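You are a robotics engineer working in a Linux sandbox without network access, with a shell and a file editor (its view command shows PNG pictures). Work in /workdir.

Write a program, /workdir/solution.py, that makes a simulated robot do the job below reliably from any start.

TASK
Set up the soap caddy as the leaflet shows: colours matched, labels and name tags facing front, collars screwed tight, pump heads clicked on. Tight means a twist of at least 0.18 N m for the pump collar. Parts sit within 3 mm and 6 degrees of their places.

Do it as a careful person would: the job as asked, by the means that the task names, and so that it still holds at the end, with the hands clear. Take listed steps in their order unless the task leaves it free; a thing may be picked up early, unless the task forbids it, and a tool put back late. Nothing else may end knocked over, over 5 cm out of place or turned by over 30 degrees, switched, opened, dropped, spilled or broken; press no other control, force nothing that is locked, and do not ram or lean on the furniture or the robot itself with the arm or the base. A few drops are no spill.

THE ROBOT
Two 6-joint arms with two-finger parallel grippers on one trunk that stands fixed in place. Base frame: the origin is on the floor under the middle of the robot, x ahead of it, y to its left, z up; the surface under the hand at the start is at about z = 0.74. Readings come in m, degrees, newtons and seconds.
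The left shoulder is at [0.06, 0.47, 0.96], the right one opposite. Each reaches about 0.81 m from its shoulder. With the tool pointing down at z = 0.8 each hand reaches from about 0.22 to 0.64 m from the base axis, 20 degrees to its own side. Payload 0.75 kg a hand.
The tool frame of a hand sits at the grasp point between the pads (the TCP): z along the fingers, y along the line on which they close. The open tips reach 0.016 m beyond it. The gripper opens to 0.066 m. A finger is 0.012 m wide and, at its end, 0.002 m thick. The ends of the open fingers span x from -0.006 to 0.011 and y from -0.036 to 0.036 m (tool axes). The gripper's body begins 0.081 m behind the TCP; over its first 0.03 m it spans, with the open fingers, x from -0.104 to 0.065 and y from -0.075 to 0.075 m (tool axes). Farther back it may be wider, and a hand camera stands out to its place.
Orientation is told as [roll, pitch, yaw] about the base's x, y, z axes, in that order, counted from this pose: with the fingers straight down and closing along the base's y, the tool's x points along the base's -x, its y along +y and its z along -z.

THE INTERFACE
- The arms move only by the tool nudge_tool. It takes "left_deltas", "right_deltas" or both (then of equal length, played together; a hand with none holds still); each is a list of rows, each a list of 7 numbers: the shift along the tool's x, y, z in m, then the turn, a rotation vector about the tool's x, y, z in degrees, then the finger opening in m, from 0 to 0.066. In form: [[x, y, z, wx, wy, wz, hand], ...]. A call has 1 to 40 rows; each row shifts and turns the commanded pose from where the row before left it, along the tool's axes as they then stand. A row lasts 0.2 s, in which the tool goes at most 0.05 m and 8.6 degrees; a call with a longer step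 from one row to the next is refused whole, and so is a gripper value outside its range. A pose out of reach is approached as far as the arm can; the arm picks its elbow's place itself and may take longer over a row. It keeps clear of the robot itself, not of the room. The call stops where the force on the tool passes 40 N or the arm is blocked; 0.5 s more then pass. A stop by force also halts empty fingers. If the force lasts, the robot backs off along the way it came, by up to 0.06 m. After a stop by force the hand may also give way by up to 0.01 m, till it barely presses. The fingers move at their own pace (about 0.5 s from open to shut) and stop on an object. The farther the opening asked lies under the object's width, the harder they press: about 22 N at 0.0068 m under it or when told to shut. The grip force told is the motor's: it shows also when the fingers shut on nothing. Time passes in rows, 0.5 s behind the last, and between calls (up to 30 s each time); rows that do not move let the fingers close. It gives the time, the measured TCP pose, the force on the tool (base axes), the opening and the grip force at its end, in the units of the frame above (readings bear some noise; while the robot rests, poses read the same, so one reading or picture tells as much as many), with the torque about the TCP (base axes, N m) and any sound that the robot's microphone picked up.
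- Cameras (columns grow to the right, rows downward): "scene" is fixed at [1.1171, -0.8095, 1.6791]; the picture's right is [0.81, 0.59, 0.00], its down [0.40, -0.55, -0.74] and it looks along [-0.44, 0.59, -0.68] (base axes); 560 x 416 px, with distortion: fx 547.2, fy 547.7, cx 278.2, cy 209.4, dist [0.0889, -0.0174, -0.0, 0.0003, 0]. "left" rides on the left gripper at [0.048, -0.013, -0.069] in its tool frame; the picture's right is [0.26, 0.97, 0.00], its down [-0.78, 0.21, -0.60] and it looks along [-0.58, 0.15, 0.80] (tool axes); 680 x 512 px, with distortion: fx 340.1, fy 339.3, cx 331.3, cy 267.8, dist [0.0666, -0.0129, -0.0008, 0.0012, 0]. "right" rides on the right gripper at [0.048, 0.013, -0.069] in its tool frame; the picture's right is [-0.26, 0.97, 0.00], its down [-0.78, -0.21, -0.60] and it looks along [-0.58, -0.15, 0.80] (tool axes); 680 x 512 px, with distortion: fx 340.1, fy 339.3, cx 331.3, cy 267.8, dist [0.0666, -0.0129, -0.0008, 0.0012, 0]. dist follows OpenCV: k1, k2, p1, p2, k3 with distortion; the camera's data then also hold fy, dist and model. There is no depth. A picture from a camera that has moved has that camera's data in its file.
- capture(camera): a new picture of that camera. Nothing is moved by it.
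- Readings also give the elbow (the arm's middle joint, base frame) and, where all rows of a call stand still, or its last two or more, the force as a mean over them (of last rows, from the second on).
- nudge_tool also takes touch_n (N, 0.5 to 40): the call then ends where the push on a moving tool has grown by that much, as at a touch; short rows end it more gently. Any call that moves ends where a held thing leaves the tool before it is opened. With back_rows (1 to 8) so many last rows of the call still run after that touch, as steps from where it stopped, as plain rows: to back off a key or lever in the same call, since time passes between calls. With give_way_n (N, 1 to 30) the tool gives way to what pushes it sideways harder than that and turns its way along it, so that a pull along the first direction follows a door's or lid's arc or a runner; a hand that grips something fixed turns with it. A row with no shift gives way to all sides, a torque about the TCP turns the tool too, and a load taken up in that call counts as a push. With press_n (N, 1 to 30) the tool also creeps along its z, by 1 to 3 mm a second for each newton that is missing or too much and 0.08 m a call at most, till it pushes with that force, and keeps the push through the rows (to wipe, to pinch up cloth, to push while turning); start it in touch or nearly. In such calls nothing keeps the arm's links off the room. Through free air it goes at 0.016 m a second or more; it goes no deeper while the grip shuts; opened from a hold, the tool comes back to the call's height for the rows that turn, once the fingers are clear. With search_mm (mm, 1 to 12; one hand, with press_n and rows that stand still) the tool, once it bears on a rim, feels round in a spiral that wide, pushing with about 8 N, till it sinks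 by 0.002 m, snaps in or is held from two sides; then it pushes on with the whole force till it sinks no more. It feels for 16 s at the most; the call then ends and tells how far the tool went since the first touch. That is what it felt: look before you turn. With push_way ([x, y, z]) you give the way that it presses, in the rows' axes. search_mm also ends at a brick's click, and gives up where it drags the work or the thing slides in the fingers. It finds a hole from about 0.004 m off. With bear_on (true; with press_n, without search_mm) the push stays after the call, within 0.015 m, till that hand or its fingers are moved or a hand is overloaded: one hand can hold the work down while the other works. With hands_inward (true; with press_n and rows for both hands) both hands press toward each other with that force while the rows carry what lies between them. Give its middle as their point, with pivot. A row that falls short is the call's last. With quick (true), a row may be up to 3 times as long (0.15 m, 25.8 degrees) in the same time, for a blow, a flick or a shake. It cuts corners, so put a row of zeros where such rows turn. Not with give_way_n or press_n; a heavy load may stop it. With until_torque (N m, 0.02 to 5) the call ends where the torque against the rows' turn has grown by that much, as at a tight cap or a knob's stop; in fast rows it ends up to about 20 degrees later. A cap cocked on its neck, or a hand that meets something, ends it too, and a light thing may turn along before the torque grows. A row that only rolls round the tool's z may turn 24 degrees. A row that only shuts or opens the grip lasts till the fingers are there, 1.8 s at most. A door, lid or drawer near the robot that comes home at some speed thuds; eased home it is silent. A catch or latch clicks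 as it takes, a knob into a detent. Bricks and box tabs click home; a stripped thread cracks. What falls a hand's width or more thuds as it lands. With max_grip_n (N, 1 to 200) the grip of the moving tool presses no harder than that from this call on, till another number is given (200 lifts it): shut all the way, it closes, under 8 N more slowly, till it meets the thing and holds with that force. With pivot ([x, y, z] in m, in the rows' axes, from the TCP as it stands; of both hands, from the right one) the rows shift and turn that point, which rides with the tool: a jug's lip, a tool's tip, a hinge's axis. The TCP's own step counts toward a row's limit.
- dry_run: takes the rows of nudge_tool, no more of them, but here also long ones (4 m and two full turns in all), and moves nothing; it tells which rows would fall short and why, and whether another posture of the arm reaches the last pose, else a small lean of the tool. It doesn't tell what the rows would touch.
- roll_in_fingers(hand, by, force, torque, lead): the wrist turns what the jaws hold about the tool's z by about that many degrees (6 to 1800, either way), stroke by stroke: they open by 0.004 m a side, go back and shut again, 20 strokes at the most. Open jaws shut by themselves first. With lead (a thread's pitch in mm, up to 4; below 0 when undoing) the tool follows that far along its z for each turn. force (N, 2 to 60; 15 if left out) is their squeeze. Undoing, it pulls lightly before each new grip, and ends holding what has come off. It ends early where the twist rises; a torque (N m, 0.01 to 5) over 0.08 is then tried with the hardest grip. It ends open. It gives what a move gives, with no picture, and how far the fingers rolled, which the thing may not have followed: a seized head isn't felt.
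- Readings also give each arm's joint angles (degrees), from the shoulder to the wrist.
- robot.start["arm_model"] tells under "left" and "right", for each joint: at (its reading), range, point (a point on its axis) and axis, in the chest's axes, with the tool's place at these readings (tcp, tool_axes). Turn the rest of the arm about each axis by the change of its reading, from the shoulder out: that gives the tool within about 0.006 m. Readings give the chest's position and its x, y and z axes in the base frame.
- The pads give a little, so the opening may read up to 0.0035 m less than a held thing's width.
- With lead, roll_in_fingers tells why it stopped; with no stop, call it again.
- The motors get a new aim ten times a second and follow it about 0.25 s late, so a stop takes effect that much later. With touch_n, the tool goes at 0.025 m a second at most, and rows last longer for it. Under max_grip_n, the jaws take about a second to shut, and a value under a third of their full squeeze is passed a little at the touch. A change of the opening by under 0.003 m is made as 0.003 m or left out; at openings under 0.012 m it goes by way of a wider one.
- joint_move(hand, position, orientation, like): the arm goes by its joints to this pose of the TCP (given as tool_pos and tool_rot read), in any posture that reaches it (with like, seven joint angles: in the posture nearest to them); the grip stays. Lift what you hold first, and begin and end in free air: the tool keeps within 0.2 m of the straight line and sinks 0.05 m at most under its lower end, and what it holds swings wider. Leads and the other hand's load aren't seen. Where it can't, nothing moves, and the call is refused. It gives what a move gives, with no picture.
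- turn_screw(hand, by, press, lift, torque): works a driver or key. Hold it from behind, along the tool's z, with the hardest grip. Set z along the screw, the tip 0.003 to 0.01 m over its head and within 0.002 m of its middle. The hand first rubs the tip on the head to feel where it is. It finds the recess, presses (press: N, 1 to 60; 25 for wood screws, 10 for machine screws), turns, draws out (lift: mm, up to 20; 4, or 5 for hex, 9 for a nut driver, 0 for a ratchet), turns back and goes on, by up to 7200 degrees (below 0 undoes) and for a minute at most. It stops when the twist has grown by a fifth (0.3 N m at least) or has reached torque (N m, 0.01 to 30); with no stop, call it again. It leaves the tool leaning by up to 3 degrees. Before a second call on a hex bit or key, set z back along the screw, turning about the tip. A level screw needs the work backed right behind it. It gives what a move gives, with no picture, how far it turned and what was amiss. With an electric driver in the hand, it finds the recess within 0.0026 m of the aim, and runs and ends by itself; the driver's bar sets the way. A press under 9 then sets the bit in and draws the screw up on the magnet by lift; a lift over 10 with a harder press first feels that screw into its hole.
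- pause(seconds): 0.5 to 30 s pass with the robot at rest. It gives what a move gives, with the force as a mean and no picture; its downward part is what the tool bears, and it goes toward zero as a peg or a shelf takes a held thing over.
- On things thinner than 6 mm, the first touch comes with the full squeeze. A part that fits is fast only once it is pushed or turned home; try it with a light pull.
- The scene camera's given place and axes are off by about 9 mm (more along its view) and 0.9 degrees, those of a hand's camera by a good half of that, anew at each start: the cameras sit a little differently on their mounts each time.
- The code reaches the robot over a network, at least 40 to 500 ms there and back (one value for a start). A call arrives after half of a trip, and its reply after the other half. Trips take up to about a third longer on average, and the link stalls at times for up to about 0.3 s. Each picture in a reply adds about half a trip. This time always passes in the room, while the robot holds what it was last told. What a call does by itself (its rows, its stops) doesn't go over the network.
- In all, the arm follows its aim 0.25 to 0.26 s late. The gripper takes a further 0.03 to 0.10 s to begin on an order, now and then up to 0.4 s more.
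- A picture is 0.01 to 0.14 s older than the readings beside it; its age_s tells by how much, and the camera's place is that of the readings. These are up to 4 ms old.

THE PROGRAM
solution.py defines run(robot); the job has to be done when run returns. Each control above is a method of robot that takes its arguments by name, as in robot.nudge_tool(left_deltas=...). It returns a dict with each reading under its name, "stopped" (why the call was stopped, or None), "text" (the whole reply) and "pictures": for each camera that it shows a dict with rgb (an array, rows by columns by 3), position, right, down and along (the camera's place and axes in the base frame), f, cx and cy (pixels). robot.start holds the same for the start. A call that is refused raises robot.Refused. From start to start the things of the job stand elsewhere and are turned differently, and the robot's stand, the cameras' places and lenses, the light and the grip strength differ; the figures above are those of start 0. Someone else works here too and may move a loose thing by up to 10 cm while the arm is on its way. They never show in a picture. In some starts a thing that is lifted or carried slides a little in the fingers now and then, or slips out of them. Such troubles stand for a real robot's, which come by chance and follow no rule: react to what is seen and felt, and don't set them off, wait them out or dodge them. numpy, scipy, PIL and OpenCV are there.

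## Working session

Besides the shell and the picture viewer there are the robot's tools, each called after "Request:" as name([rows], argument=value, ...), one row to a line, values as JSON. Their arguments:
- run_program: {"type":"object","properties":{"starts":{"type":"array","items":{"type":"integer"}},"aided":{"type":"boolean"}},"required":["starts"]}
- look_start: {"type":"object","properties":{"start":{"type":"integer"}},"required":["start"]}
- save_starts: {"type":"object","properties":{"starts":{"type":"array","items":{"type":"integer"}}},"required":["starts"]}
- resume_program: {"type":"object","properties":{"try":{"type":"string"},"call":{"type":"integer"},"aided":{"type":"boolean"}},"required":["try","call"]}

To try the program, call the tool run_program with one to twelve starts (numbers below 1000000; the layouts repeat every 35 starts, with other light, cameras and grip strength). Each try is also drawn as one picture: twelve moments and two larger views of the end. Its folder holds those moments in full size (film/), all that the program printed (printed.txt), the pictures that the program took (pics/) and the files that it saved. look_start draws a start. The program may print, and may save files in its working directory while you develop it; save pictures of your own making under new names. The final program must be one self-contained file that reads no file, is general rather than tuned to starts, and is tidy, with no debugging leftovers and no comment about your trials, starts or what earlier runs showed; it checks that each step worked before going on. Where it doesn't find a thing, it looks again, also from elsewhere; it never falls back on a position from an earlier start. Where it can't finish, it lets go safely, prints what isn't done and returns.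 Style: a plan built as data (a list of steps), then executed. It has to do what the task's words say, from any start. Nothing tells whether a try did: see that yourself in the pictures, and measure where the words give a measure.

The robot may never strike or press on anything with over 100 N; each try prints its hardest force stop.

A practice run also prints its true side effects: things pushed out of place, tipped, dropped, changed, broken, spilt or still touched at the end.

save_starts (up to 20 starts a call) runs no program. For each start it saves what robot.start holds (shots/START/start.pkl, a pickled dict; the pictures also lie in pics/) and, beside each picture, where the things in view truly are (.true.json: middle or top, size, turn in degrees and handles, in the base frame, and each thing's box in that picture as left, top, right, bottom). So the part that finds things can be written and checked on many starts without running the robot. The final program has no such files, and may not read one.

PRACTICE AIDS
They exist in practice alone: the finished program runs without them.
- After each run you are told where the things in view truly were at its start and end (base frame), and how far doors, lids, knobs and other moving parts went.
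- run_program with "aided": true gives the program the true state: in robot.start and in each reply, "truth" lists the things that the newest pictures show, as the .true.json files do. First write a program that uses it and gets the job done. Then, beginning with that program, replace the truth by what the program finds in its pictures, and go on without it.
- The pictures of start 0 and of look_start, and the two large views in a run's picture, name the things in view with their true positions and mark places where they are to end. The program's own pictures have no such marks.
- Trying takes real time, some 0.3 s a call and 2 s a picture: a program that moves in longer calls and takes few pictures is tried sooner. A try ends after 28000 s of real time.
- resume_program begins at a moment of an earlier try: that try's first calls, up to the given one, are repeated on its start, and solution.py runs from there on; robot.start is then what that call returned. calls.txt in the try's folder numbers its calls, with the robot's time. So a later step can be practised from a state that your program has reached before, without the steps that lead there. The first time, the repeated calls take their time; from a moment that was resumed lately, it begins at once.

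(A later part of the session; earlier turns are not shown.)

```bash
cd /workdir && cat dev/k_hands.py
```

```text
# ---------------------------------------------------------------------- taking things and putting them

def sliding(shift, turn):
    """The doubt, in the tool's axes, of a thing that may have slid between the pads."""
    return spread((shift, 0.1 * shift, shift), (0.3 * turn, turn, 0.3 * turn))


Fit = namedtuple("Fit", "base seat way entry enough lift sight corner lean", defaults=(None, None))
FITS = {
    "tag": Fit("caddy", (SLOT_X, 0, 20), UP, 14, 3, 28, 10, (2, 22), (3, 8)),
    "bottle": Fit("caddy", (POCKET_X, 0, 8), UP, 26, 4, 40, 25, (23, 23), (7, 7)),
    "pump": Fit("bottle", (0, 0, 7.5), UP, 111.5, 4, 125, 45),
    "collar": Fit("bottle", (0, 0, 115.7), UP, 35, 9, 25, 0),
    "clip": Fit("bottle", (0, 0, 123.8), np.array([1.0, 0, 0]), 18, 3, 40, 6),
    "head": Fit("bottle", (0, 0, 136.9), UP, 13.6, 8, 25, 0),
}
COLLAR_HOME, THREAD_PITCH, FIRM_TWIST = 107.8, 3.175, 0.23
SEATED_DOUBTS = {"tag": flat(0.3, 0.5), "bottle": flat(0.3, 0.5), "pump": spread((1, 1, 0.2), (0.7, 0.7, 0)),
                 "collar": spread((0.3, 0.3, 1.5), (2, 2, 0)), "clip": flat(1.5, 4),
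                 "head": spread((0.3, 0.3, 1), (0.5, 0.5, 4))}
LEAN_IN = [(-3, -4, 4, 1), (-3, -4, -2.5, 1), (3.5, -4, -4, 1), (2.5, 3.5, -4.5, 1), (1.5, 2.5, -11, 0.2)]


class Hands(Finder):
    """What the arms do with any kind of thing."""

    def sighted(self, arm, thing, is_sure=False):
        """Look at a thing; a faint match will do if there is little doubt that it is there."""
        if self.look(arm).get(thing, 0) < (0.3 if is_sure or thing.is_faint else 0.5):
            thing.missed = DOUBTFUL
            raise Trouble(f"the {thing} is not where it was")

    def grasp(self, arm, thing, hold, way):
        """Come to a thing from a way off, in the world's axes, and shut the fingers on it."""
        arm.opening = hold.opening
        self.travel(arm, arm.solve(pose(way) @ thing.frame @ hold.tool)[0], [arm.solve(thing.frame @ hold.tool)[0]])
        self.sighted(arm, thing)
        arm.line(pose(12 * unit(way)) @ thing.frame @ hold.tool)
        self.sighted(arm, thing, is_sure=True)
        arm.reach(thing.frame @ hold.tool, 1.2)
        self.look(arm)
        arm.grip(0)
        if abs(arm.width + 1 - hold.width) > 2.5:
            print('      width', state(arm), rel(arm.tool, thing, hold.tool)); self.look(arm)
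            thing.missed, thing.failed_holds = DOUBTFUL, thing.failed_holds + [hold]
            raise Trouble(f"the fingers did not get a proper hold of the {thing}")
        if not arm.other.held:
            thing.last_site = Site(thing.parent, thing.local, FITS[thing.kind].lift * UP)
        thing.attach(arm.tool)
        arm.held, arm.hold = thing, hold
        self.centre_in_fingers(arm)
        arm.hold = hold._replace(tool=inverse(thing.local))

    def take(self, arm, thing, hold):
        """Grip a thing and lift it out of where it stands."""
        self.grasp(arm, thing, hold, HOVER * UP)
        start = arm.frame
        arm.free_spot = carry(raised(start, FITS[thing.kind].lift), FINGERTIP)
        arm.line(raised(start, 12), pace=6, free=False)
        arm.line(raised(start, FITS[thing.kind].lift), pace=15, free=False)
        self.see_held(arm)

    def hand_over(self, giver, hold):
        """Pass what an arm holds to the other arm."""
        thing, joints = giver.held, plan_meeting(giver, self.room(), hold)
        if joints is None:
            raise Trouble(f"the {thing} cannot be passed from hand to hand")
        self.travel(giver, joints)
        self.see_held(giver)
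        thing.loosen(sliding(2, 2), giver.hold.point)
        self.grasp(giver.other, thing, hold, -APPROACH * (thing.frame @ hold.tool)[:3, 2])
        print('      passed', state(giver), state(giver.other))
        giver.held, giver.free_spot = None, carry(giver.frame, FINGERTIP - APPROACH * UP)
        giver.grip(giver.hold.opening)
        giver.back_out()
        self.see_held(giver.other)

    def centre_in_fingers(self, arm):
        """Shut fingers have the thing midway between them, and square to their pads."""
        thing, point = arm.held, carry(arm.held.local, arm.hold.point)
        aslant = np.degrees(thing.local[1, 2])
        thing.loosen(spread((0.5, 0.5 + abs(point[1]), 0.5), (1 + abs(aslant), 1, 3)), arm.hold.point)
        rows = thing.rows_against(arm.tool, carry(thing.frame, arm.hold.point))
        self.belief.measure(np.array([rows[1], np.cross(thing.local[:3, 2], (0, 1, 0)) @ rows[3:]]),
                            -np.array([point[1], thing.local[1, 2]]), np.diag([0.2, 0.01]) ** 2)

    def see_held(self, arm, watchers=()):
        """Measure anew how a thing sits in the fingers, where it may have slid. The farther it would have
        to have slid, the better the pictures have to match."""
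        thing, shots = arm.held, [self.shot(each) for each in (*watchers, arm)]
        for shot in shots:
            self.fit(shot, [other for other in self.things if other is not thing])
        if thing.kind == "head":
            self.turn_spout(shots[-1], thing)
        kept, fits, points = self.belief.keep(), [], np.array([(0, 0, 0), arm.hold.point])
        for start, shift, turn in ((None, 0.5, 0.7), (None, 4, 5), (None, 8, 15), (inverse(arm.hold.tool), 1.5, 2)):
            self.belief.restore(kept)
            if start is not None:
                thing.put(arm.tool, start, spread(0.4, 0.5))
            before = carry(thing.local, points)
            thing.loosen(sliding(shift, turn), arm.hold.point)
            for shot in shots:
                self.fit_together(shot, [thing], 0.0)
            outlines = [outline for outline in (shot.outline(thing) for shot in shots) if len(outline) >= 12]
            slid = max(map(size, carry(thing.local, points) - before))
            fits.append((np.mean([outline.match() for outline in outlines] or 0) - 0.01 * (shift + slid), self.belief.keep()))
        match, best = max(fits, key=lambda fit: fit[0])
        self.belief.restore(best)
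        dbg_held(self, arm, shots, [round(f[0], 2) for f in fits], inhand(arm))
        if match < 0.25 and not thing.is_fast:
            raise Trouble(f"the {thing} cannot be made out in the fingers")

    def see_home(self, arm, base, seat, watchers):
        """See how the held thing sits in its seat. A bottle that is let go leaning rocks and throws its clip off,
        so the hand at a clip or a head moves till the bottle stands upright and the clip is all the way on."""
        thing, way = arm.held, (base.frame @ seat)[:3, :3] @ FITS[arm.held.kind].way
        if thing.kind not in ("clip", "head"):
            return self.see_held(arm, watchers)
        for tries_left in (3, 2, 1, 0):
            arm.relax()
            standing = base.local
            base.loosen(spread(0, (0.7, 0.7, 0)))
            try:
                self.see_held(arm, watchers)
                shift, out = -seat[2, 3] * base.frame[:3, 2] * (1, 1, 0), self.way_out(thing, base, seat)
                if thing.kind == "clip" and out < 6:
                    shift -= max(out - 0.5, 0) * way + max((thing.frame - base.frame @ seat)[2, 3] - 1.5, 0) * UP
                print('      ease', -seat[2, 3] * base.frame[:2, 2], rel(thing, base, seat), shift, fine(self, base))
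            finally:
                base.put(self.caddy, standing, SEATED_DOUBTS["bottle"])
            if size(shift) < 1 or not tries_left:
                return
            arm.line(pose(shift) @ arm.frame, pace=3)

    def let_go(self, arm):
        """Take the load off, open the fingers and lift them clear."""
        arm.relax()
        if arm.held.kind in ('clip', 'head'): print('      relaxed', state(arm), fine(self, arm.held))
        arm.held.attach(None)
        arm.held = None
        arm.grip(arm.hold.opening)
        arm.line(raised(arm.frame, HOVER), pace=10)

    def watch(self, worker, point, later):
        """Bring the other arm's camera to look at a point from across the worker's own line of sight.
        Returns the arms that watch now: that one, or none."""
        sight = point - (worker.shoulder.frame @ chain(later[0])[6] @ worker.camera.local)[:3, 3]
        joints = self.viewpoint(worker.other, point, 160, 25, [sight, sight * (1, 1, 0)], later, spare=45)
        path = None if joints is None else route(worker.other, self.room(worker.other), joints)
        if not path:
            return []
        worker.other.opening = OPEN
        worker.other.fly(path)
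        return [worker.other]

    def tool_for(self, arm, base, seat, out, aside=(0, 0)):
        """The tool's pose at which the held thing is a way out of its seat, and aside of it.
        A clip tips so easily between the fingers that the hand does not follow its tipping."""
        way, held = FITS[arm.held.kind].way, arm.held.local
        if arm.held.kind == "clip":
            held = pose(carry(held, arm.hold.point), arm.hold.tool[:3, :3].T) @ pose(-arm.hold.point)
        shift = out * way + aside[0] * np.cross((0, 1, 0), way) + (0, aside[1], 0)
        return base.frame @ seat @ pose(shift) @ inverse(held)

    def way_out(self, thing, base, seat):
        """How far a thing is from its seat, along the way by which it goes in."""
        return (inverse(base.frame @ seat) @ thing.frame)[:3, 3] @ FITS[thing.kind].way

    def line_up(self, arm, base, seat):
        """Bring the held thing just before its seat, and measure how the two stand to each other.
        Returns the arms that watch."""
        fit = FITS[arm.held.kind]
        joints = arm.solve(np.array([self.tool_for(arm, base, seat, out) for out in (fit.entry + 8, 0)]))[0]
        hover = arm.solve(raised(self.tool_for(arm, base, seat, fit.entry + 8), 20))[0]
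        self.travel(arm, hover, joints)
        watchers = self.watch(arm, carry(base.frame @ seat, fit.entry * fit.way + fit.sight * UP), joints)
        self.see_held(arm, watchers)
        arm.line(self.tool_for(arm, base, seat, fit.entry + 8), pace=8)
        sights = [self.look(arm)]
        print('      own', rel(arm.held, base, seat), inhand(arm), err(self, arm.held))
        for watcher in watchers:
            arm.held.loosen(sliding(1.5, 1.5) + spread(0.3, 0.7), arm.hold.point)
            sights.append(self.look(watcher))
            print('      obs', rel(arm.held, base, seat), inhand(arm), err(self, arm.held))
        matches = [sight[each] for sight in sights for each in (base, self.caddy) if each in sight]
        if max(matches, default=1) < 0.25 and not base.is_faint:
            base.missed = self.caddy.missed = DOUBTFUL
            raise Trouble(f"the {base} is not where it was")
        return watchers

    def lean_in(self, arm, base, seat, attempt):
        """Dip one corner of the held thing into its opening, slide it against the walls and straighten it."""
        thing, fit = arm.held, FITS[arm.held.kind]
        options = []
        for signs in itertools.product((-1, 1), repeat=2):
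            corner, tools = np.r_[np.multiply(signs, fit.corner), 0], []
            for x, y, out, lean in LEAN_IN:
                axes = spin(np.radians(lean * np.array([-signs[1] * fit.lean[1], signs[0] * fit.lean[0], 0])))
                place = corner + np.r_[np.multiply(signs, (x, y)), fit.entry + out]
                tools.append(base.frame @ seat @ pose(place, axes) @ pose(-corner) @ inverse(thing.local))
            joints, costs = arm.solve(np.array(tools))
            gap = self.room(arm, without=[base]).gaps(arm.balls(joints), enough=8.0).min()
            options.append((costs.max() - 0.5 * gap, tools))
        options.sort(key=lambda option: option[0])
        options = [tools for cost, tools in options if cost <= options[0][0] + 1.5]
        first, *others = options[attempt % len(options)]
        arm.line(first, pace=6)
        arm.glide(*others)
        print('      lean', rel(thing, base, seat))
        if self.way_out(thing, base, seat) > fit.entry - 5:
            self.jiggle(arm, others[-1])

    def jiggle(self, arm, tool):
        """Free a thing that has stuck on its way in: bear on it, turning it to and fro as it circles a little."""
        middle = (tool @ arm.held.local)[:3, 3]
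        arm.glide(*[pose(middle) @ upright(np.cos(turn), np.sin(turn), 0, 2.5 * np.sin(turn)) @ pose(-middle) @ tool
                    for turn in np.radians(range(90, 721, 90))], tool, pace=3.0)
        self.caddy.loosen(flat(0.7, 0.7))
        print('      jiggled', mm(arm.miss(tool, arm.held.local[:3, 3])))

    def push_home(self, arm, base, seat):
        """Lower the held thing into its seat, and press lightly. Stop if it stands on something on the way."""
        thing = arm.held
        for out in np.arange(0, self.way_out(thing, base, seat) - 8, 24)[::-1]:
            arm.line(self.tool_for(arm, base, seat, out), pace=6, free=False)
            if self.way_out(thing, base, seat) > out + 10:
                return
        arm.press(self.tool_for(arm, base, seat, 0), -2.5 * UP, thing.local[:3, 3])
        if self.way_out(thing, base, seat) > 2.5:
            self.jiggle(arm, self.tool_for(arm, base, seat, -1))

    def slide_on(self, arm, base, seat):
        """Slide the held clip round the stem, but not so far that the bottle leans. Stop if a prong catches."""
        point = arm.held.local[:3, 3]
        mouth, midway, home = [raised(self.tool_for(arm, base, seat, out), 1.5) for out in (15, 7, 0.6)]
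        arm.reach(mouth, 0.9, point)
        print('      mouth', rel(arm.held, base, seat))
        arm.line(midway, pace=3)
        print('      midway', rel(arm.held, base, seat))
        if size(arm.miss(midway, point)[:2]) < 3:
            arm.reach(home, 0.9, point)
        print('      slid', rel(arm.held, base, seat), state(arm))

    def press_on(self, arm, base, seat):
        """Lower the held head onto the spigot and click it on."""
        head, entry = arm.held, FITS["head"].entry
        arm.reach(self.tool_for(arm, base, seat, entry + 7), 1.5, head.local[:3, 3])
        print('      reach', rel(head, base, seat))
        arm.line(self.tool_for(arm, base, seat, entry - 4), pace=4, free=False)
        print('      down', rel(head, base, seat))
        self.click(arm, base, seat)

    def click(self, arm, base, seat):
        """Press the held head down, harder and harder till it snaps. Stop if it has missed the spigot."""
        head, aside = arm.held, np.zeros(2)
        for force in range(3, 22, 3):
            out = self.way_out(head, base, seat)
            if force > 9 and out > FITS["head"].entry - 2.5:
                break
            aside -= (inverse(base.frame) @ head.frame)[:2, 3]
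            arm.press(self.tool_for(arm, base, seat, max(out - 3, 0), aside), -force * UP, head.local[:3, 3])
            print('      press', force, rel(head, base, seat), state(arm), fine(self, base) if force > 3 else '')
            if "snap" in arm.reply["text"]:
                break
        if "snap" not in arm.reply["text"]:
            arm.grip(0)
        head.is_fast = "snap" in arm.reply["text"]

    def insert(self, arm, base, seat):
        """Put the held thing into its seat, and see that it is there. False if it will not go in, or has slid
        so far in the fingers that their tips would be in the way."""
        thing, fit = arm.held, FITS[arm.held.kind]
        way = (base.frame @ seat)[:3, :3] @ fit.way
        for attempt in range(4):
            watchers = self.line_up(arm, base, seat)
            if thing.kind in ("clip", "head") and size(carry(thing.local, arm.hold.point) - FINGERTIP + 3.5 * UP) > 6:
                break
            if fit.corner:
                self.lean_in(arm, base, seat, attempt)
            if not fit.corner or self.way_out(thing, base, seat) < fit.entry - 5:
                {"clip": self.slide_on, "head": self.press_on}.get(thing.kind, self.push_home)(arm, base, seat)
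                self.see_home(arm, base, seat, watchers)
                print('      home', rel(thing, base, seat), state(arm), err(self, thing))
                if thing.is_fast or max(self.way_out(thing, base, seat), (thing.frame - base.frame @ seat)[2, 3]) < fit.enough:
                    return True
            arm.line(pose((fit.entry + 10 - self.way_out(thing, base, seat)) * way) @ arm.frame, pace=6, free=False)
        return False

    def leave_in(self, arm, base, seat):
        """Let go of the held thing in its seat, and see how it sits."""
        thing = arm.held
        self.let_go(arm)
        self.caddy.loosen(flat(0.3, 0.2))
        thing.put(base, seat, SEATED_DOUBTS[thing.kind])
        self.sighted(arm, thing, is_sure=True)
        print('   seated', rel(thing, base, seat), err(self, thing), self.robot.calls, yaws(self, arm))

    def regrip(self, thing, site):
        """Take hold of a thing that is at a site, more or less. Returns the arm, and the arms that watch."""
        arm, hold, *_ = easiest(self.arms.values(), self.room(without=[thing]), thing.kind, site._replace(way=UP))
        if arm is None:
            raise Trouble(f"the {thing} does not sit as it should, and is out of reach")
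        print('== regrip', thing, rel(thing, site.base, site.seat))
        self.grasp(arm, thing, hold, HOVER * UP)
        return arm, self.watch(arm, thing.frame[:3, 3], [arm.joints])

    def straighten(self, thing, site):
        """Bring a thing that sits askew to its place, without lifting it."""
        (arm, watchers), is_clip = self.regrip(thing, site), thing.kind == "clip"
        arm.reach(raised(self.tool_for(arm, site.base, site.seat, 0.6 * is_clip), is_clip), 0.9, thing.local[:3, 3])
        self.see_home(arm, site.base, site.seat, watchers)
        self.leave_in(arm, site.base, site.seat)

    def press_again(self, head, site):
        """Press a head that was not heard to snap. If it still is not, it has to be seen to be home."""
        arm, watchers = self.regrip(head, site)
        self.click(arm, site.base, site.seat)
        self.see_home(arm, site.base, site.seat, watchers)
        if not head.is_fast and self.way_out(head, site.base, site.seat) > 1.5:
            raise Trouble("the head does not click on")
        head.is_fast = True
        self.leave_in(arm, site.base, site.seat)

    def set_down(self, arm, site):
        """Stand the held thing on an open surface."""
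        thing = arm.held
        self.travel(arm, arm.solve(site.frame @ pose(site.way) @ inverse(thing.local))[0])
        self.see_held(arm)
        arm.line(raised(site.frame, 6) @ inverse(thing.local), pace=6)
        arm.glide(raised(site.frame, -2.5) @ inverse(thing.local))
        place = upright(*thing.frame[:2, 3], site.frame[2, 3], yaw_of(thing.frame))
        self.let_go(arm)
        thing.put(None, place, flat(1.5, 2))
        self.sighted(arm, thing)

    def tighten(self, collar):
        """Screw a collar down stroke by stroke. Near its end the turn goes in small steps, till the twist is firm."""
        bottle = collar.parent
        arm, stroke = plan_stroke(self.arms.values(), self.room(without=[collar]), carry(bottle.frame, COLLAR_HOME * UP))
        if arm is None:
            raise Trouble("no arm can turn the collar")
        print('   stroke', arm.side, len(stroke), 180 - tilt_of(stroke[0]))
        sinking = THREAD_PITCH * STROKE_STEP / 360

        def path(lower=0.0):
            return list(arm.solve(np.array([pose(collar.frame[:3, 3] - lower * (0.5 + k * sinking) * UP) @ tool
                                            for k, tool in enumerate(stroke)]))[0])

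        arm.opening = STROKE_OPENING
        self.travel(arm, arm.solve(pose(collar.frame[:3, 3] + HOVER * UP) @ stroke[0])[0], later=path())
        self.sighted(arm, collar)
        arm.line(pose(collar.frame[:3, 3]) @ stroke[0], pace=8)
        idle, steps_left, is_tight = [], (collar.local[2, 3] - COLLAR_HOME) / sinking, False
        while not is_tight and steps_left > -60:
            self.sighted(arm, collar)
            turn, done = path(lower=1.0), 0
            arm.grip(0)
            while abs(arm.width + 1 - HOLDS["collar"][0].width) < 2.5 and done < len(turn) - 1 and not is_tight:
                count = int(np.clip(steps_left - 10, 1, len(turn) - 1 - done))
                done, steps_left = done + count, steps_left - count
                collar.local[2, 3] = COLLAR_HOME + max(steps_left, 0) * sinking
                arm.follow(turn[done - count + 1:done + 1], free=False, start=turn[done - count])
                is_tight = arm.twist() > FIRM_TWIST + np.clip(np.median(idle or [0.1]), 0.02, 0.1)
                idle.append(arm.twist())
            arm.relax()
            arm.grip(STROKE_OPENING)
            if not done:
                break
            if not is_tight:
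                arm.follow(path()[done::-1])
        arm.line(raised(arm.frame, HOVER), pace=10)
        collar.loosen(spread((0.1, 0.1, 2), 0))
        self.sighted(arm, collar)
        print('   tightened', is_tight, round(steps_left), np.array(idle), rel(collar, bottle), err(self, collar))
        if not is_tight or collar.local[2, 3] > COLLAR_HOME + 3:
            raise Trouble("the collar is not tight")
        collar.is_fast = True

    def drag(self, target):
        """Give the caddy one pull toward a pose, with shut fingers in a pocket."""
        caddy = self.caddy
        leg, slack, pull, end = plan_pull(self.arms.values(), self.room(without=[caddy]), caddy, target)
        arm, tool = leg.arm, leg.site.seat @ leg.hold.tool
        arm.opening = 0.0
        self.travel(arm, arm.solve(raised(caddy.frame @ tool, HOVER))[0])
        self.sighted(arm, caddy)
        arm.line(caddy.frame @ tool, pace=10)
        arm.free_spot, caddy.missed = None, DOUBTFUL
        arm.line(caddy.frame @ pose(slack) @ tool, pace=6, free=False)
        arm.shove(caddy.frame @ pose(slack + pull) @ tool, FINGERTIP)
        arm.relax()
        back = pose(-0.6 * caddy.frame[:3, :3] @ slack) @ arm.frame
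        arm.line(back, raised(back, HOVER), pace=10)
        caddy.put(None, end, flat(4 + 0.1 * size(pull), 2 + 0.06 * size(pull)))
        print('   drag', desc(leg, caddy), leg.hold.point, slack, pull, 'predicted', mm(step_between(target, caddy.frame)))
        self.locate(caddy)
```

```bash
cd /workdir && cat dev/m_job.py dev/w_run.py dev/e_parts.py
```

```text
# ---------------------------------------------------------------------- the job

ROUND_PARTS = ("pump", "collar")
CADDY_SPOTS = [upright(x, y, 0) for x, ys in ((-43, (-37, -18, 0, 18, 37)), (-15, (-30, 0, 30)), (15, (0,))) for y in ys]
FROM_BEHIND = [(0, 1, 0), (0.85, 0, 0.5)]
UNDOABLE, ALLOWED_SHIFT, ALLOWED_TURN = 100.0, 1.8, 3.0


class Job(Hands):
    """Where each part belongs, and getting it there."""

    def places(self, kind, colour, any_way_round=False):
        """The sites at which a part of a kind is in its place at the station of a colour."""
        fit = FITS[kind]
        base, = self.all(fit.base, None if fit.base == "caddy" else colour)
        station = pose((0, PITCH * (COLOURS.index(colour) - 1) * (base is self.caddy), 0))
        return [Site(base, station @ upright(*fit.seat, yaw), (fit.entry + 12) * fit.way)
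                for yaw in (range(0, 360, 30) if kind in ROUND_PARTS or any_way_round else [0])]

    def occupant(self, kind, colour):
        place = self.places(kind, colour)[0]
        return next((thing for thing in self.all(kind) if thing.parent is place.base and not thing.lost
                     and size(thing.local[:3, 3] - place.seat[:3, 3]) < 16), None)

    def part_for(self, kind, colour):
        """The part for a station: the one of its colour, or one that is there, in a hand or still loose."""
        held = [arm.held for arm in self.arms.values() if arm.held and arm.held.kind == kind]
        loose = sorted((thing for thing in self.all(kind) if thing.parent is None), key=lambda thing: thing.frame[1, 3])
        return next(filter(None, [*self.all(kind, colour), self.occupant(kind, colour), *held, *loose]))

    def rests(self, thing, room):
        """Where a thing can be put down on its way: in the empty places of its kind, or on free ground.
        A clip may sit on a stem any way round, also on its own."""
        sites = [site for colour in COLOURS if thing.kind in ("tag", "bottle", "pump", "clip")
                 and self.occupant(thing.kind, colour) in (None, thing)
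                 for site in self.places(thing.kind, colour, thing.kind == "clip")[colour == thing.colour:]]
        return sites + ([] if thing.kind in ("tag", "pump") else self.free_ground(thing, room))

    def free_ground(self, thing, room):
        return free_spots(room, thing.kind, spots(range(-80, 181, 35), range(-385, 386, 35)))

    def next_leg(self, thing, goals):
        """How best to go on bringing a thing to a goal, from where it stands or is held. A tag may go from hand to hand."""
        arms, room, holder = self.arms.values(), self.room(without=[thing]), self.holder_of(thing)
        if holder:
            fetch = [(holder, [holder.hold._replace(tool=inverse(thing.local))], np.zeros(1))]
        else:
            source = Site(thing.parent, thing.local, FITS[thing.kind].lift * UP)
            fetch = choices_at(arms, room, thing.kind, source, thing.failed_holds)
        leg = plan_carry(arms, room, thing.kind, fetch, goals, functools.cache(lambda: self.rests(thing, room)))
        if thing.kind != "tag":
            return leg
        first = cheapest(Leg(arm, holds[costs.argmin()], None, costs.min()) for arm, holds, costs in fetch)
        return cheapest([leg, plan_passes(first, easiest(arms, room, "tag", goals[0]))])

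    def put_aside(self, arm):
        """Stand the held thing on free ground; a tag or a pump, which cannot stand, where it was taken."""
        thing, room = arm.held, self.room(without=self.missing)
        sites = [thing.last_site] if thing.kind in ("tag", "pump") else self.free_ground(thing, room)
        hold = arm.hold._replace(tool=raised(arm.hold.tool, 6))
        self.set_down(arm, cheapest(best_legs([(arm, [hold], 0)], room, sites)).site)

    def deposit(self, arm, site):
        """Leave the held thing at a site."""
        thing = arm.held
        thing.next_site = site
        if site.base is None:
            return self.set_down(arm, site)
        if not self.insert(arm, site.base, site.seat):
            if thing.kind not in ("tag", "pump"):
                self.put_aside(arm)
            raise Trouble(f"the {thing} does not go into its place")
        height = max(self.way_out(thing, site.base, site.seat), 0) if thing.kind == "collar" else 0
        self.leave_in(arm, site.base, raised(site.seat, height))

    def bring(self, thing, goals):
        """Bring a thing to one of the goals, by way of rests or of the other hand if need be."""
        for _ in range(5):
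            leg = self.next_leg(thing, goals)
            if leg.arm is None:
                break
            arm = leg.arm
            print('==', thing, desc(leg, thing), leg.site.frame[:3, 3], 'passes', len(leg.passes))
            if arm.held is not thing:
                self.take(arm, thing, leg.hold)
            for hold in leg.passes:
                self.hand_over(arm, hold)
                arm = arm.other
            self.deposit(arm, leg.site)
            if any(leg.site is goal for goal in goals):
                return
        raise Trouble(f"the {thing} cannot be brought to its place")

    def rehearse(self, carries, spot, later):
        """What it would cost to do carries with the caddy at a spot; what can wait counts for a tenth."""
        kept, total = self.belief.keep(), 0.0
        self.caddy.local = spot
        for carry_now, weight in [*zip(carries, itertools.repeat(1.0)), *zip(later, itertools.repeat(0.1))]:
            thing, goals = self.part_for(*carry_now), self.places(*carry_now)
            total += weight * min(self.next_leg(thing, goals).cost, UNDOABLE)
            thing.put(goals[0].base, goals[0].seat, spread(0, 0))
        self.belief.restore(kept)
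        return total

    def find_parts(self):
        """Find every part; the tags' holders are under the tags."""
        for arm in self.arms.values():
            arm.relax()
        self.find_lost()
        for holder, tag in zip(self.all("holder"), self.all("tag")):
            holder.local, holder.lost = tag.frame.copy(), False

    def clear_way(self, colour):
        """If a bottle keeps the hands from a tag, stand that bottle behind the tray."""
        tag, = self.all("tag", colour)
        bottle = min(self.all("bottle"), key=lambda bottle: size((bottle.frame - tag.frame)[:2, 3]))
        source = Site(None, tag.frame, FITS["tag"].lift * UP)
        hindered, free = [easiest(self.arms.values(), self.room(without=gone), "tag", source).cost
                          for gone in ([tag], [tag, bottle])]
        if hindered > free + 0.7 or self.holder_of(bottle):
            sites = free_spots(self.room(without=[bottle]), "bottle", spots([-170], range(-400, -279, 30)))
            self.bring(bottle, [site for site in sites if site.frame[0, 0] > 0.99])

    def arrange_caddy(self, carries, later=()):
        """Draw the caddy to where the arms can best do the carries, unless it stands well enough."""
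        costs = [self.rehearse(carries, spot, later) for spot in CADDY_SPOTS]
        target = CADDY_SPOTS[np.argmin(costs)]
        print('   spots', np.array(costs))
        for _ in range(7):
            miss, cost = step_between(self.caddy.frame, target), self.rehearse(carries, self.caddy.frame, later)
            print('   caddy miss', mm(miss), round(cost, 1))
            if size(miss[:2]) + 100 * abs(miss[5]) < 4 or (abs(np.degrees(miss[5])) < 3 and cost < 1.15 * min(costs) + 2):
                return
            self.drag(target)
        raise Trouble("the caddy does not come to where it is needed")

    def put(self, kind, colour):
        """Put a part in its place at the station of a colour."""
        thing, goals = self.part_for(kind, colour), self.places(kind, colour)
        if thing is self.occupant(kind, colour) and (kind != "clip" or abs(yaw_of(thing.local)) < 20):
            return
        if kind == "tag" and not thing.parent and self.next_leg(thing, goals).arm is None:
            self.arrange_caddy([(kind, colour)])
        self.bring(thing, goals)

    def fasten(self, kind, colour):
        """Screw a collar tight or click a head on, unless that is done."""
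        self.put(kind, colour)
        thing = self.occupant(kind, colour)
        if not thing.is_fast:
            self.tighten(thing) if kind == "collar" else self.press_again(thing, self.places(kind, colour)[0])

    def check(self, kind, colour):
        """Look afresh at a part that sits loosely: put it back if it has gone, and straighten it if it has shifted."""
        self.fasten(kind, colour) if kind == "head" else self.put(kind, colour)
        thing, place = self.occupant(kind, colour), self.places(kind, colour)[0]
        thing.loosen(SEATED_DOUBTS[kind])
        self.park(self.nearest_arm(thing.frame[:3, 3]).other)
        self.locate(thing, FROM_BEHIND)
        miss = step_between(place.frame, thing.frame)
        print('   check', thing, mm(miss), err(self, thing), yaws(self, None))
        if size(miss[:3]) > ALLOWED_SHIFT or abs(np.degrees(miss[5])) > ALLOWED_TURN:
            if thing is self.occupant(kind, colour):
                self.straighten(thing, place)
            raise Trouble(f"the {thing} does not sit as it should")

    def note_drop(self, thing):
        """A thing has slipped out: it is likely to be where it came from or was going, or else straight below."""
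        x, y = thing.frame[:2, 3]
        sites = [site for site in (thing.last_site, thing.next_site) if site and size(site.frame[:2, 3] - (x, y)) < 15]
        base, seat, _ = sites[0] if sites else (None, upright(x, y, ground(x, y), yaw_of(thing.frame)), None)
        thing.put(base, seat, spread(3, (1, 1, 5)))
        thing.missed = DOUBTFUL

    def recover(self):
        """After trouble: note what has dropped, open empty fingers and draw the hands back."""
        for arm in self.arms.values():
            if arm.held and (arm.held.is_fast or arm.width < 0.4 * arm.hold.width):
                self.note_drop(arm.held)
                arm.held = None
            if arm.held:
                arm.held.put(arm.tool, inverse(arm.hold.tool), sliding(3, 3) + spread(0.3, 1))
            arm.relax()
            if not arm.held and not arm.opening and arm.width > 1:
                arm.grip(min(arm.width + 16, OPEN))
            arm.back_out()

    def attempt(self, step):
        """Do a step, with further tries after trouble. Returns None, or what went wrong in the end."""
        trouble = None
        for thing in self.things:
            thing.is_faint = False
        for _ in range(5):
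            try:
                if trouble:
                    self.recover()
                if step.action not in (Job.find_parts, Job.withdraw):
                    self.review()
                return step.action(self, *step.arguments)
            except (Trouble, self.robot.Refused) as error:
                trouble = str(error)
                print('TROUBLE', step.text, ':', trouble, self.robot.calls)
            except NotFound as error:
                return str(error)
            except (ArithmeticError, LookupError, TypeError, ValueError, AttributeError) as error:
                trouble = repr(error)
                print('TROUBLE CRASH', step.text, traceback.format_exc())
        return trouble

    def withdraw(self):
        """Put down what is still held, and take the hands away."""
        self.recover()
        for arm in self.arms.values():
            if arm.held:
                self.put_aside(arm)
        for arm in self.arms.values():
            self.park(arm)

    def work(self, plan):
        """Go through the steps. After one that fails the hands let go, and stop if the rest depends on it."""
        for number, step in enumerate(plan):
            trouble = self.attempt(step)
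            if trouble:
                say(f"Could not {step.text}: {trouble}.")
                if self.attempt(PLAN[-1]) or step.action in (Job.find_parts, Job.put, Job.fasten):
                    say("Not done:", "; ".join(later.text for later in plan[number:]))
                    return


Step = namedtuple("Step", "text action arguments")
CARRIES = {kind: [(kind, colour) for colour in COLOURS[::way]]
           for kind, way in (("tag", -1), ("bottle", -1), ("pump", 1), ("collar", 1), ("clip", -1), ("head", 1))}
AFTER_TAGS = [each for kind in CARRIES if kind != "tag" for each in CARRIES[kind]]


def steps_for(kind, *actions):
    """For each station in turn, a step for each of the texts, actions and kinds of parts."""
    return [Step(text.format(colour), action, (*(other or [kind]), colour))
            for _, colour in CARRIES[kind] for text, action, *other in actions]


PLAN = [
    Step("find the parts", Job.find_parts, ()),
    *[Step(f"clear the way to the {colour} tag", Job.clear_way, (colour,)) for colour in COLOURS],
    Step("draw the caddy within reach for the tags", Job.arrange_caddy, (CARRIES["tag"], AFTER_TAGS)),
    *steps_for("tag", ("put the {} name tag into its slot", Job.put)),
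    Step("draw the caddy within reach for the rest", Job.arrange_caddy, (AFTER_TAGS,)),
    *steps_for("bottle", ("stand the {} bottle in its pocket", Job.put)),
    *steps_for("pump", ("put a pump into the {} bottle", Job.put)),
    *steps_for("collar", ("put a collar on the {} bottle", Job.put), ("screw the {} bottle's collar tight", Job.fasten)),
    *steps_for("clip", ("slide the {} lock clip on", Job.put)),
    *steps_for("head", ("see that the {} lock clip sits right", Job.check, "clip"),
               ("click a head onto the {} bottle", Job.fasten)),
    *steps_for("head", ("see that the {} bottle's head faces front", Job.check)),
    Step("take the hands away", Job.withdraw, ()),
]


def run(robot):
    kit = find_kit(robot.start["pictures"]["scene"])
    for camera in ("scene", "left", "right"):
        if kit is None:
            kit = find_kit(robot.capture(camera=camera)["pictures"][camera])
    if kit is None:
        say("Nothing is done: the trays with the parts were not found.")
    else:
        Job(robot, kit).work(PLAN)


# ---------------------------------------------------------------------- the kit

COLOURS = ("teal", "orange", "purple")
TONES = {"teal": unit([0, -1, 0.1]), "orange": unit([0, 0.8, -0.6]), "purple": unit([0, 0.3, 0.95]),
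         "caddy": unit([0, 0.75, -0.65]), "tray": unit([0, 0.75, -0.65]), "head": -BRIGHT}
PITCH, POCKET_X, POCKET_HALF, SLOT_X, CADDY_TOP = 72.0, -10.0, 25.4, 35.1, 34.0
TRAY_HALF, TRAY_FLOOR, BOTTLE_TOP = (150.0, 135.0), 4.0, 119.0
TRAYS = np.array([(50.0, -290.0), (50.0, 290.0)])
FIXTURES = [("tray", upright(*middle, 0), ((0.3, 0.3, 0.05), 0.05)) for middle in TRAYS] + [
    ("leaflet", np.eye(4), ((2, 2, 0.05), (0.05, 0.05, 0.5))),
    ("rack", upright(-62, 290, 0), ((0.5, 0.5, 0.05), (0.05, 0.05, 0.2))),
    *[("pump", upright(-62, 290 + y, 8), ((1.5, 1.5, 0.2), (1, 1, 0))) for y in (-PITCH, 0, PITCH)]]
LOOSE_PARTS = [("caddy", None), *itertools.product(("bottle", "tag", "clip"), COLOURS),
               *itertools.product(("head", "collar", "holder"), [None] * 3)]


def kit_shapes():
    slab = box(-45.2, 45.2, -112.2, 112.2, 0, CADDY_TOP)
    holes = [ring for y in (-PITCH, 0, PITCH) for ring in (
        rounded(POCKET_HALF, POCKET_HALF, 6.1, CADDY_TOP, POCKET_X, y),
        box(SLOT_X - 2.2, SLOT_X + 2.2, y - 22.3, y + 22.3, 0, CADDY_TOP)[1])]
    label = np.array([(25, 16.8, 92.3), (25, -16.8, 92.3), (25, -16.8, 44.8), (25, 16.8, 44.8)])
    nozzle = [circle(radius, x)[:, [2, 0, 1]] + [0, 0, z] for radius, x, z in ((5.3, 8, 16.9), (3.05, 39.5, 14.2))]
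    prong = np.array([(5.3, 10.9), (-8.4, 10.9), (-11.3, 9.8), (-7.3, 7.15), (6.5, 7.15)])
    corner = np.array([(11.6, 6), (5.3, 10.9), (6.5, 7.15)])
    sheet = [np.array([(x, 210.3, z), (x - 2, 210.3, z), (x - 2, -210.3, z), (x, -210.3, z)])
             for x, z in ((-99.5, 4.4), (-251.3, 265.1))]
    return {
        "caddy": Shape([slab], [(slab[1], 1)] + [(ring, -1) for ring in holes]),
        "tray": Shape([[rounded(*TRAY_HALF, 11.8, z) for z in (0, 9.8)]]),
        "rack": Shape([box(-17.1, 17.1, -112.2, 112.2, 114.4, 118.4)], creases=True),
        "holder": Shape([box(-4, 4, -24, 24, 0, 12)]),
        "leaflet": Shape([sheet]),
        "bottle": Shape([[rounded(25, 25, 9.5, 0), rounded(25, 25, 9.5, 97.9), circle(13, 105)],
                         turned((11.7, 103), (11.7, BOTTLE_TOP))], [(circle(9.6, BOTTLE_TOP), -1), (label, 1)]),
        "tag": Shape([box(-2, 2, -22, 22, 0, 36)], creases=True),
        "pump": Shape([turned((12.1, 111.5), (12.1, 113.1)), turned((6.6, 113.1), (6.6, 128.5)),
                       turned((3.9, 128.5), (3.9, 142), (3.1, 143)), turned((2, 70), (8, 83.4), (8, 111.5)),
                       turned((2, 0), (2, 70))], [(circle(12.1, 113.1), 0)]),
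        "collar": Shape([turned((15.8, 0), (15.8, 14.8), (15.1, 16))], [(circle(6.5, 16), 0), (circle(15.1, 16), 0)]),
        "head": Shape([turned((11.8, 0), (11.8, 16)), turned((13, 16), (13, 18.9), (11, 21)), nozzle]),
        "clip": Shape([prism(piece[::way] * [1, way], 0, 12) for piece in (prong, corner) for way in (1, -1)]
                      + [prism([(11.6, 6), (6.5, 7.15), (6.5, -7.15), (11.6, -6)], 0, 12),
                         box(10.6, 24.7, -3.6, 3.6, 0, 12)]),
    }


SHAPES = kit_shapes()


def block(half_x, half_y, low, high, radius=0.0, x=0.0, y=0.0, slope=0.0):
    """An upright block with rounded sides, as its frame, its half sizes and the sides' radius."""
    return (pose((x, y, 0), about("y", slope)) @ upright(0, 0, (low + high) / 2),
            np.array([half_x, half_y, (high - low) / 2]), radius)


def rod(radius, low, high):
    return block(radius, radius, low, high, radius)


BULK = {
    "caddy": [block(45.2, 112.2, 0, CADDY_TOP)],
    "tray": [],
    "holder": [block(6, 26, 0, 12)],
    "rack": [block(17.1, 112.2, 114, 118.4)] + [block(17.1, 3, 0, 114, y=y) for y in (-109.2, 109.2)],
    "leaflet": [block(5, 213, 0, 309, x=-98, slope=-30.2)],
    "bottle": [block(25, 25, 0, 101, 6), rod(12, 101, BOTTLE_TOP)],
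    "tag": [block(2.1, 22, 0, 36)],
    "pump": [rod(2, 0, 70), rod(8, 70, 111.5), rod(12.1, 111.5, 113.1), rod(6.6, 113.1, 128.5), rod(3.9, 128.5, 143)],
    "collar": [rod(15.8, 0, 16)],
    "head": [rod(13, 0, 21), block(15, 4.5, 11, 21, x=25)],
    "clip": [block(11.5, 10.9, 0, 12), block(7, 3.6, 0, 12, x=17.7)],
}
```

```bash
cd /workdir && cat dev/f_arm.py
```

```text
# ---------------------------------------------------------------------- moving a soft arm

HINDRANCES, LINK_BALLS = ("out of reach", "leant on something"), 12


class Trouble(Exception):
    """A step did not go as it should."""


def between(start, end, share):
    return shifted(start, share * step_between(start, end))


def straight(poses, pace):
    """Poses along straight lines from the first pose through the others, about pace millimetres apart."""
    path = []
    for start, end in zip(poses, poses[1:]):
        step = step_between(start, end)
        count = int(max(size(step[:3]), 200 * size(step[3:])) / pace) + 1
        path += [between(start, end, (k + 1) / count) for k in range(count)]


class Arm:
    """One arm. Its joints trail their aims by an amount that depends on the way they last moved, so
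    every aim is set ahead by that lag, and the lag is learnt from the readings."""

    LAG = np.radians([[0.1, 0.65, 0.55, 0.12, 0.25, 0.12], [-0.1, -0.35, 0.1, -0.12, -0.1, -0.12]])
    STIFFNESS = np.array([80.0, 220.0, 200.0, 50.0, 50.0, 10.0]) * 1000

    def __init__(self, robot, belief, stand, side):
        self.robot, self.side = robot, side
        self.other = self.held = self.hold = self.free_spot = None
        self.reply, self.joints = robot.start, read_joints(side, robot.start)
        self.aim, self.ways, self.learnt = self.joints, np.zeros(6, int), np.zeros((2, 6))
        self.opening, self.width = OPEN, 1000 * robot.start[side + "_gripper_width"]
        self.shoulder = Body(belief, stand, shoulder_of(side), spread(6, 0.5))
        self.linkage = Linkage(belief, self.shoulder, self.joints)
        self.tool = Body(belief, self.linkage, np.eye(4), spread(1, 0.3), fingers(self.width))
        self.palm = Body(belief, self.tool, np.eye(4), np.zeros((0, 0)), PALM)
        view = View(robot.start["pictures"][side])
        stated = inverse(read_tool(side, robot.start)) @ view.stated
        self.camera = Body(belief, self.tool, fit_mount(view, stated, self.width)[0], spread(0.2, 0.06))

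    @property
    def frame(self):
        return self.tool.frame

    @property
    def berth(self):
        """How far the arm should keep from things on its way: the farther, the less sure its own place is."""
        return 12 + 1.5 * self.tool.doubt_against(None)

    def solve(self, tools):
        """The joint readings at which the tool truly has these poses, and what they cost."""
        true, span = joints_for(inverse(self.shoulder.frame) @ tools @ inverse(self.tool.local))
        joints = true
        for _ in range(2):
            joints = joints + true - self.linkage.true_joints(joints)
        return joints, strain(joints, span)

    def balls(self, joints, opening=None):
        """Balls that cover the arm and what it holds, for rows of joint angles."""
        frames = [self.shoulder.frame @ frame for frame in chain(self.linkage.true_joints(joints))]
        hand = hand_balls(self.width if opening is None else opening)
        if self.held and opening is None:
            skin = skin_of(self.held.kind, self.held.local)
            hand = np.vstack([hand, np.c_[skin, np.full(len(skin), 2.0)]])
        parts = [(frames[1], [(x, 0, 0, 58) for x in (180, 240, 300)]),
                 (frames[2], [(x, 0, 0, 42) for x in range(60, 301, 30)]), (frames[6] @ self.tool.local, hand)]
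        return np.concatenate([np.concatenate([
            np.array(balls)[:, :3] @ frame[:, :3, :3].transpose(0, 2, 1) + frame[:, None, :3, 3],
            np.tile(np.array(balls)[:, 3:], (len(joints), 1, 1))], -1) for frame, balls in parts], 1)

    def lag(self, joints, ways):
        """How far each joint rests from its aim after moving down (way 0) or up (way 1)."""
        frames = chain(joints)
        heading = frames[0][:3, 0]
        load = heading @ (0.006 * frames[2] + 0.0105 * frames[4] + 0.004 * frames[6])[:3, 3]
        lag = self.LAG + self.learnt
        lag[:, 1] += np.radians([0.16, 0.1]) * load
        return lag[ways, np.arange(6)]

    def learn(self, miss, gain):
        miss = np.clip(miss, -0.012, 0.012)
        self.learnt[self.ways, np.arange(6)] += gain * miss
        self.learnt[1 - self.ways, np.arange(6)] += 0.4 * gain * miss
        self.learnt = np.clip(self.learnt, -0.02, 0.02)

    def note(self, reply):
        for arm in (self, self.other):
            arm.reply, arm.width = reply, 1000 * reply[arm.side + "_gripper_width"]
            arm.tool.shape = fingers(arm.width)
            arm.joints = read_joints(arm.side, reply)
            arm.linkage.moved_to(arm.joints)

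    def check(self, may_stop=False):
        """Raise if the last call lost what is held, or ended early when it should not."""
        cut_short = self.reply["stopped"] or next((words for words in HINDRANCES if words in self.reply["text"]), None)
        if cut_short:
            self.aim = self.joints
        if self.held and not self.opening and self.width < 0.4 * self.hold.width:
            raise Trouble(f"the {self.held} slipped out of the fingers")
        if cut_short and not may_stop:
            raise Trouble(f"the {self.side} arm was held up: {cut_short}")
        return not cut_short

    def send(self, aims, still=0, **options):
        """Play aims of the joints as rows of the tool; False if a stop that was asked for came."""
        rows, last = [], chain(self.aim)[6]
        for aim in aims:
            target = chain(aim)[6]
            step = step_between(np.eye(4), inverse(last) @ target)
            count = int(max(size(step[:3]) / 48, np.degrees(size(step[3:])) / 8.4)) + 1
            start = last
            for k in range(count):
                now = between(start, target, (k + 1) / count)
                step = step_between(np.eye(4), inverse(last) @ now)
                rows.append(np.r_[step[:3] / 1000, np.degrees(step[3:]), self.opening / 1000].tolist())
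                last = now
        rows += [[0.0] * 6 + [self.opening / 1000]] * still
        self.aim = aims[-1] if aims else self.aim
        for first in range(0, len(rows), 40):
            self.note(self.robot.nudge_tool(**{self.side + "_deltas": rows[first:first + 40]}, **options))
            if not self.check(may_stop="until_torque" in options):
                return False
        return True

    def follow(self, path, exact=True, free=True, start=None, **options):
        """Move through joint angles. If exact, a joint that reverses first takes up its play.
        free: nothing is touched, so that what is missed at the end is lag."""
        aims, last, moved = [], self.joints if start is None else start, np.zeros(6, bool)
        self.asked = path[-1]
        for joints in path:
            if (joints < LIMITS[0]).any() or (joints > LIMITS[1]).any() or np.abs(joints - last).max() > 0.5:
                raise Trouble(f"the {self.side} arm cannot go that way")
            moving = np.abs(joints - last) > np.radians(0.01)
            ways = np.where(moving, joints > last, self.ways).astype(int)
            lag = self.lag(joints, ways)
            if exact and (ways != self.ways)[:3].any():
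                aims.append(last - lag)
            aims.append(joints - lag)
            last, self.ways, moved = np.where(moving, joints, last), ways, moved | moving
        arrived = self.send(aims, still=int(exact), **options)
        if arrived and free:
            self.learn((self.joints - path[-1]) * moved, 0.6)
        return arrived

    def fly(self, path):
        """Follow a route through free air, and remember where it ends as a spot to come back to."""
        self.free_spot = None
        self.follow(path, exact=False)
        self.free_spot = carry(self.frame, FINGERTIP)

    def back_out(self):
        """Draw the hand back to where it came from, or else lift it."""
        shift = 30 * UP if self.free_spot is None else self.free_spot - carry(self.frame, FINGERTIP)
        if size(shift) > 3:
            self.line(pose(shift) @ self.frame, pace=8, free=False)

    def miss(self, target, point):
        """The step that would bring the tool to a pose, about a point of the tool."""
        return step_between(self.frame @ pose(point), target @ pose(point))

    def line(self, *targets, pace=20.0, **options):
        """Move the tool along straight lines, by about pace millimetres a row."""
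        return self.follow(list(self.solve(straight([self.frame, *targets], pace))[0]), **options)

    def reach(self, target, within, point=FINGERTIP):
        """Go straight to a pose nearby, and correct what is missed."""
        for _ in range(3):
            self.line(target, pace=6)
            if size(self.miss(target, point)[:3]) < within:
                return

    def glide(self, *targets, pace=2.0):
        """Go on slowly in touch with something: from the pose last asked for, not from the one reached."""
        start = self.shoulder.frame @ chain(self.linkage.true_joints(self.asked))[6] @ self.tool.local
        self.follow(list(self.solve(straight([start, *targets], pace))[0]), free=False, start=self.asked)

    def grip(self, opening, **options):
        self.opening = float(opening)
        self.send([], still=1, **options)

    def aim_at(self, aim):
        """Give the joints an absolute aim nearby: it is met more exactly than the end of a row."""
        if np.abs(aim - self.joints).max() > 0.35:
            raise Trouble(f"the {self.side} arm is far from where it should be")
        tool, sign = shoulder_of(self.side) @ chain(aim)[6], SIGN[self.side]
        try:
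            reply = self.robot.joint_move(
                hand=self.side, position=(tool[:3, 3] / 1000).tolist(),
                orientation=Rotation.from_matrix(tool[:3, :3] @ TOOL_DOWN).as_euler("xyz", degrees=True).tolist(),
                like=np.insert(np.degrees(aim) * [sign, 1, 1, sign, 1, sign], 2, 0).tolist())
        except self.robot.Refused:
            self.send([aim], still=1)
        else:
            self.aim = aim
            self.note(reply)
            self.check()

    def relax(self):
        """Aim at where the arm is, so that it presses on nothing."""
        self.aim_at(self.joints - self.lag(self.joints, np.zeros(6, int)) / 2
                    - self.lag(self.joints, np.ones(6, int)) / 2)

    def twist(self):
        """The torque against a clockwise turn about the vertical, from the last joint: it has the least friction."""
        axis = read_tool(self.side, self.reply)[:3, 2]
        return self.reply[self.side + "_moment"] @ axis / axis[2]

    def give(self, joints, force, point):
        """How far the joints yield when a point of the tool pushes with a force (world axes)."""
        frames = chain(joints)
        force = self.shoulder.frame[:3, :3].T @ force
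        return jacobian(frames).T @ np.r_[force, np.cross(frames[6][:3, :3] @ point, force)] / self.STIFFNESS

    def press(self, target, force=np.zeros(3), point=FINGERTIP):
        """Go on to a pose, so as to push there with a force."""
        joints = self.solve(target)[0]
        self.aim_at(joints - self.lag(joints, self.ways) + self.give(joints, force, point))

    def shove(self, target, point):
        """Go straight to a pose against friction, pushing the harder along the way the more the tool trails."""
        start, way, force = self.frame, self.miss(target, point)[:3], 7.0
        count = int(size(way) / 10) + 1
        self.ways = (self.solve(target)[0] > self.joints).astype(int)
        for k in range(1, count + 5):
            goal = between(start, target, min(k / count, 1))
            joints, last = self.solve(goal)[0], self.aim
            aim = joints - self.lag(joints, self.ways) + self.give(joints, force * unit(way), point)
            self.send([last + share * (aim - last) for share in (0.33, 0.67, 1)], still=1)
            behind = self.miss(goal, point)[:3] @ unit(way)
            if k >= count and behind < 2:
                return
            force = np.clip(force + 0.5 * behind, 0, 20)
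```

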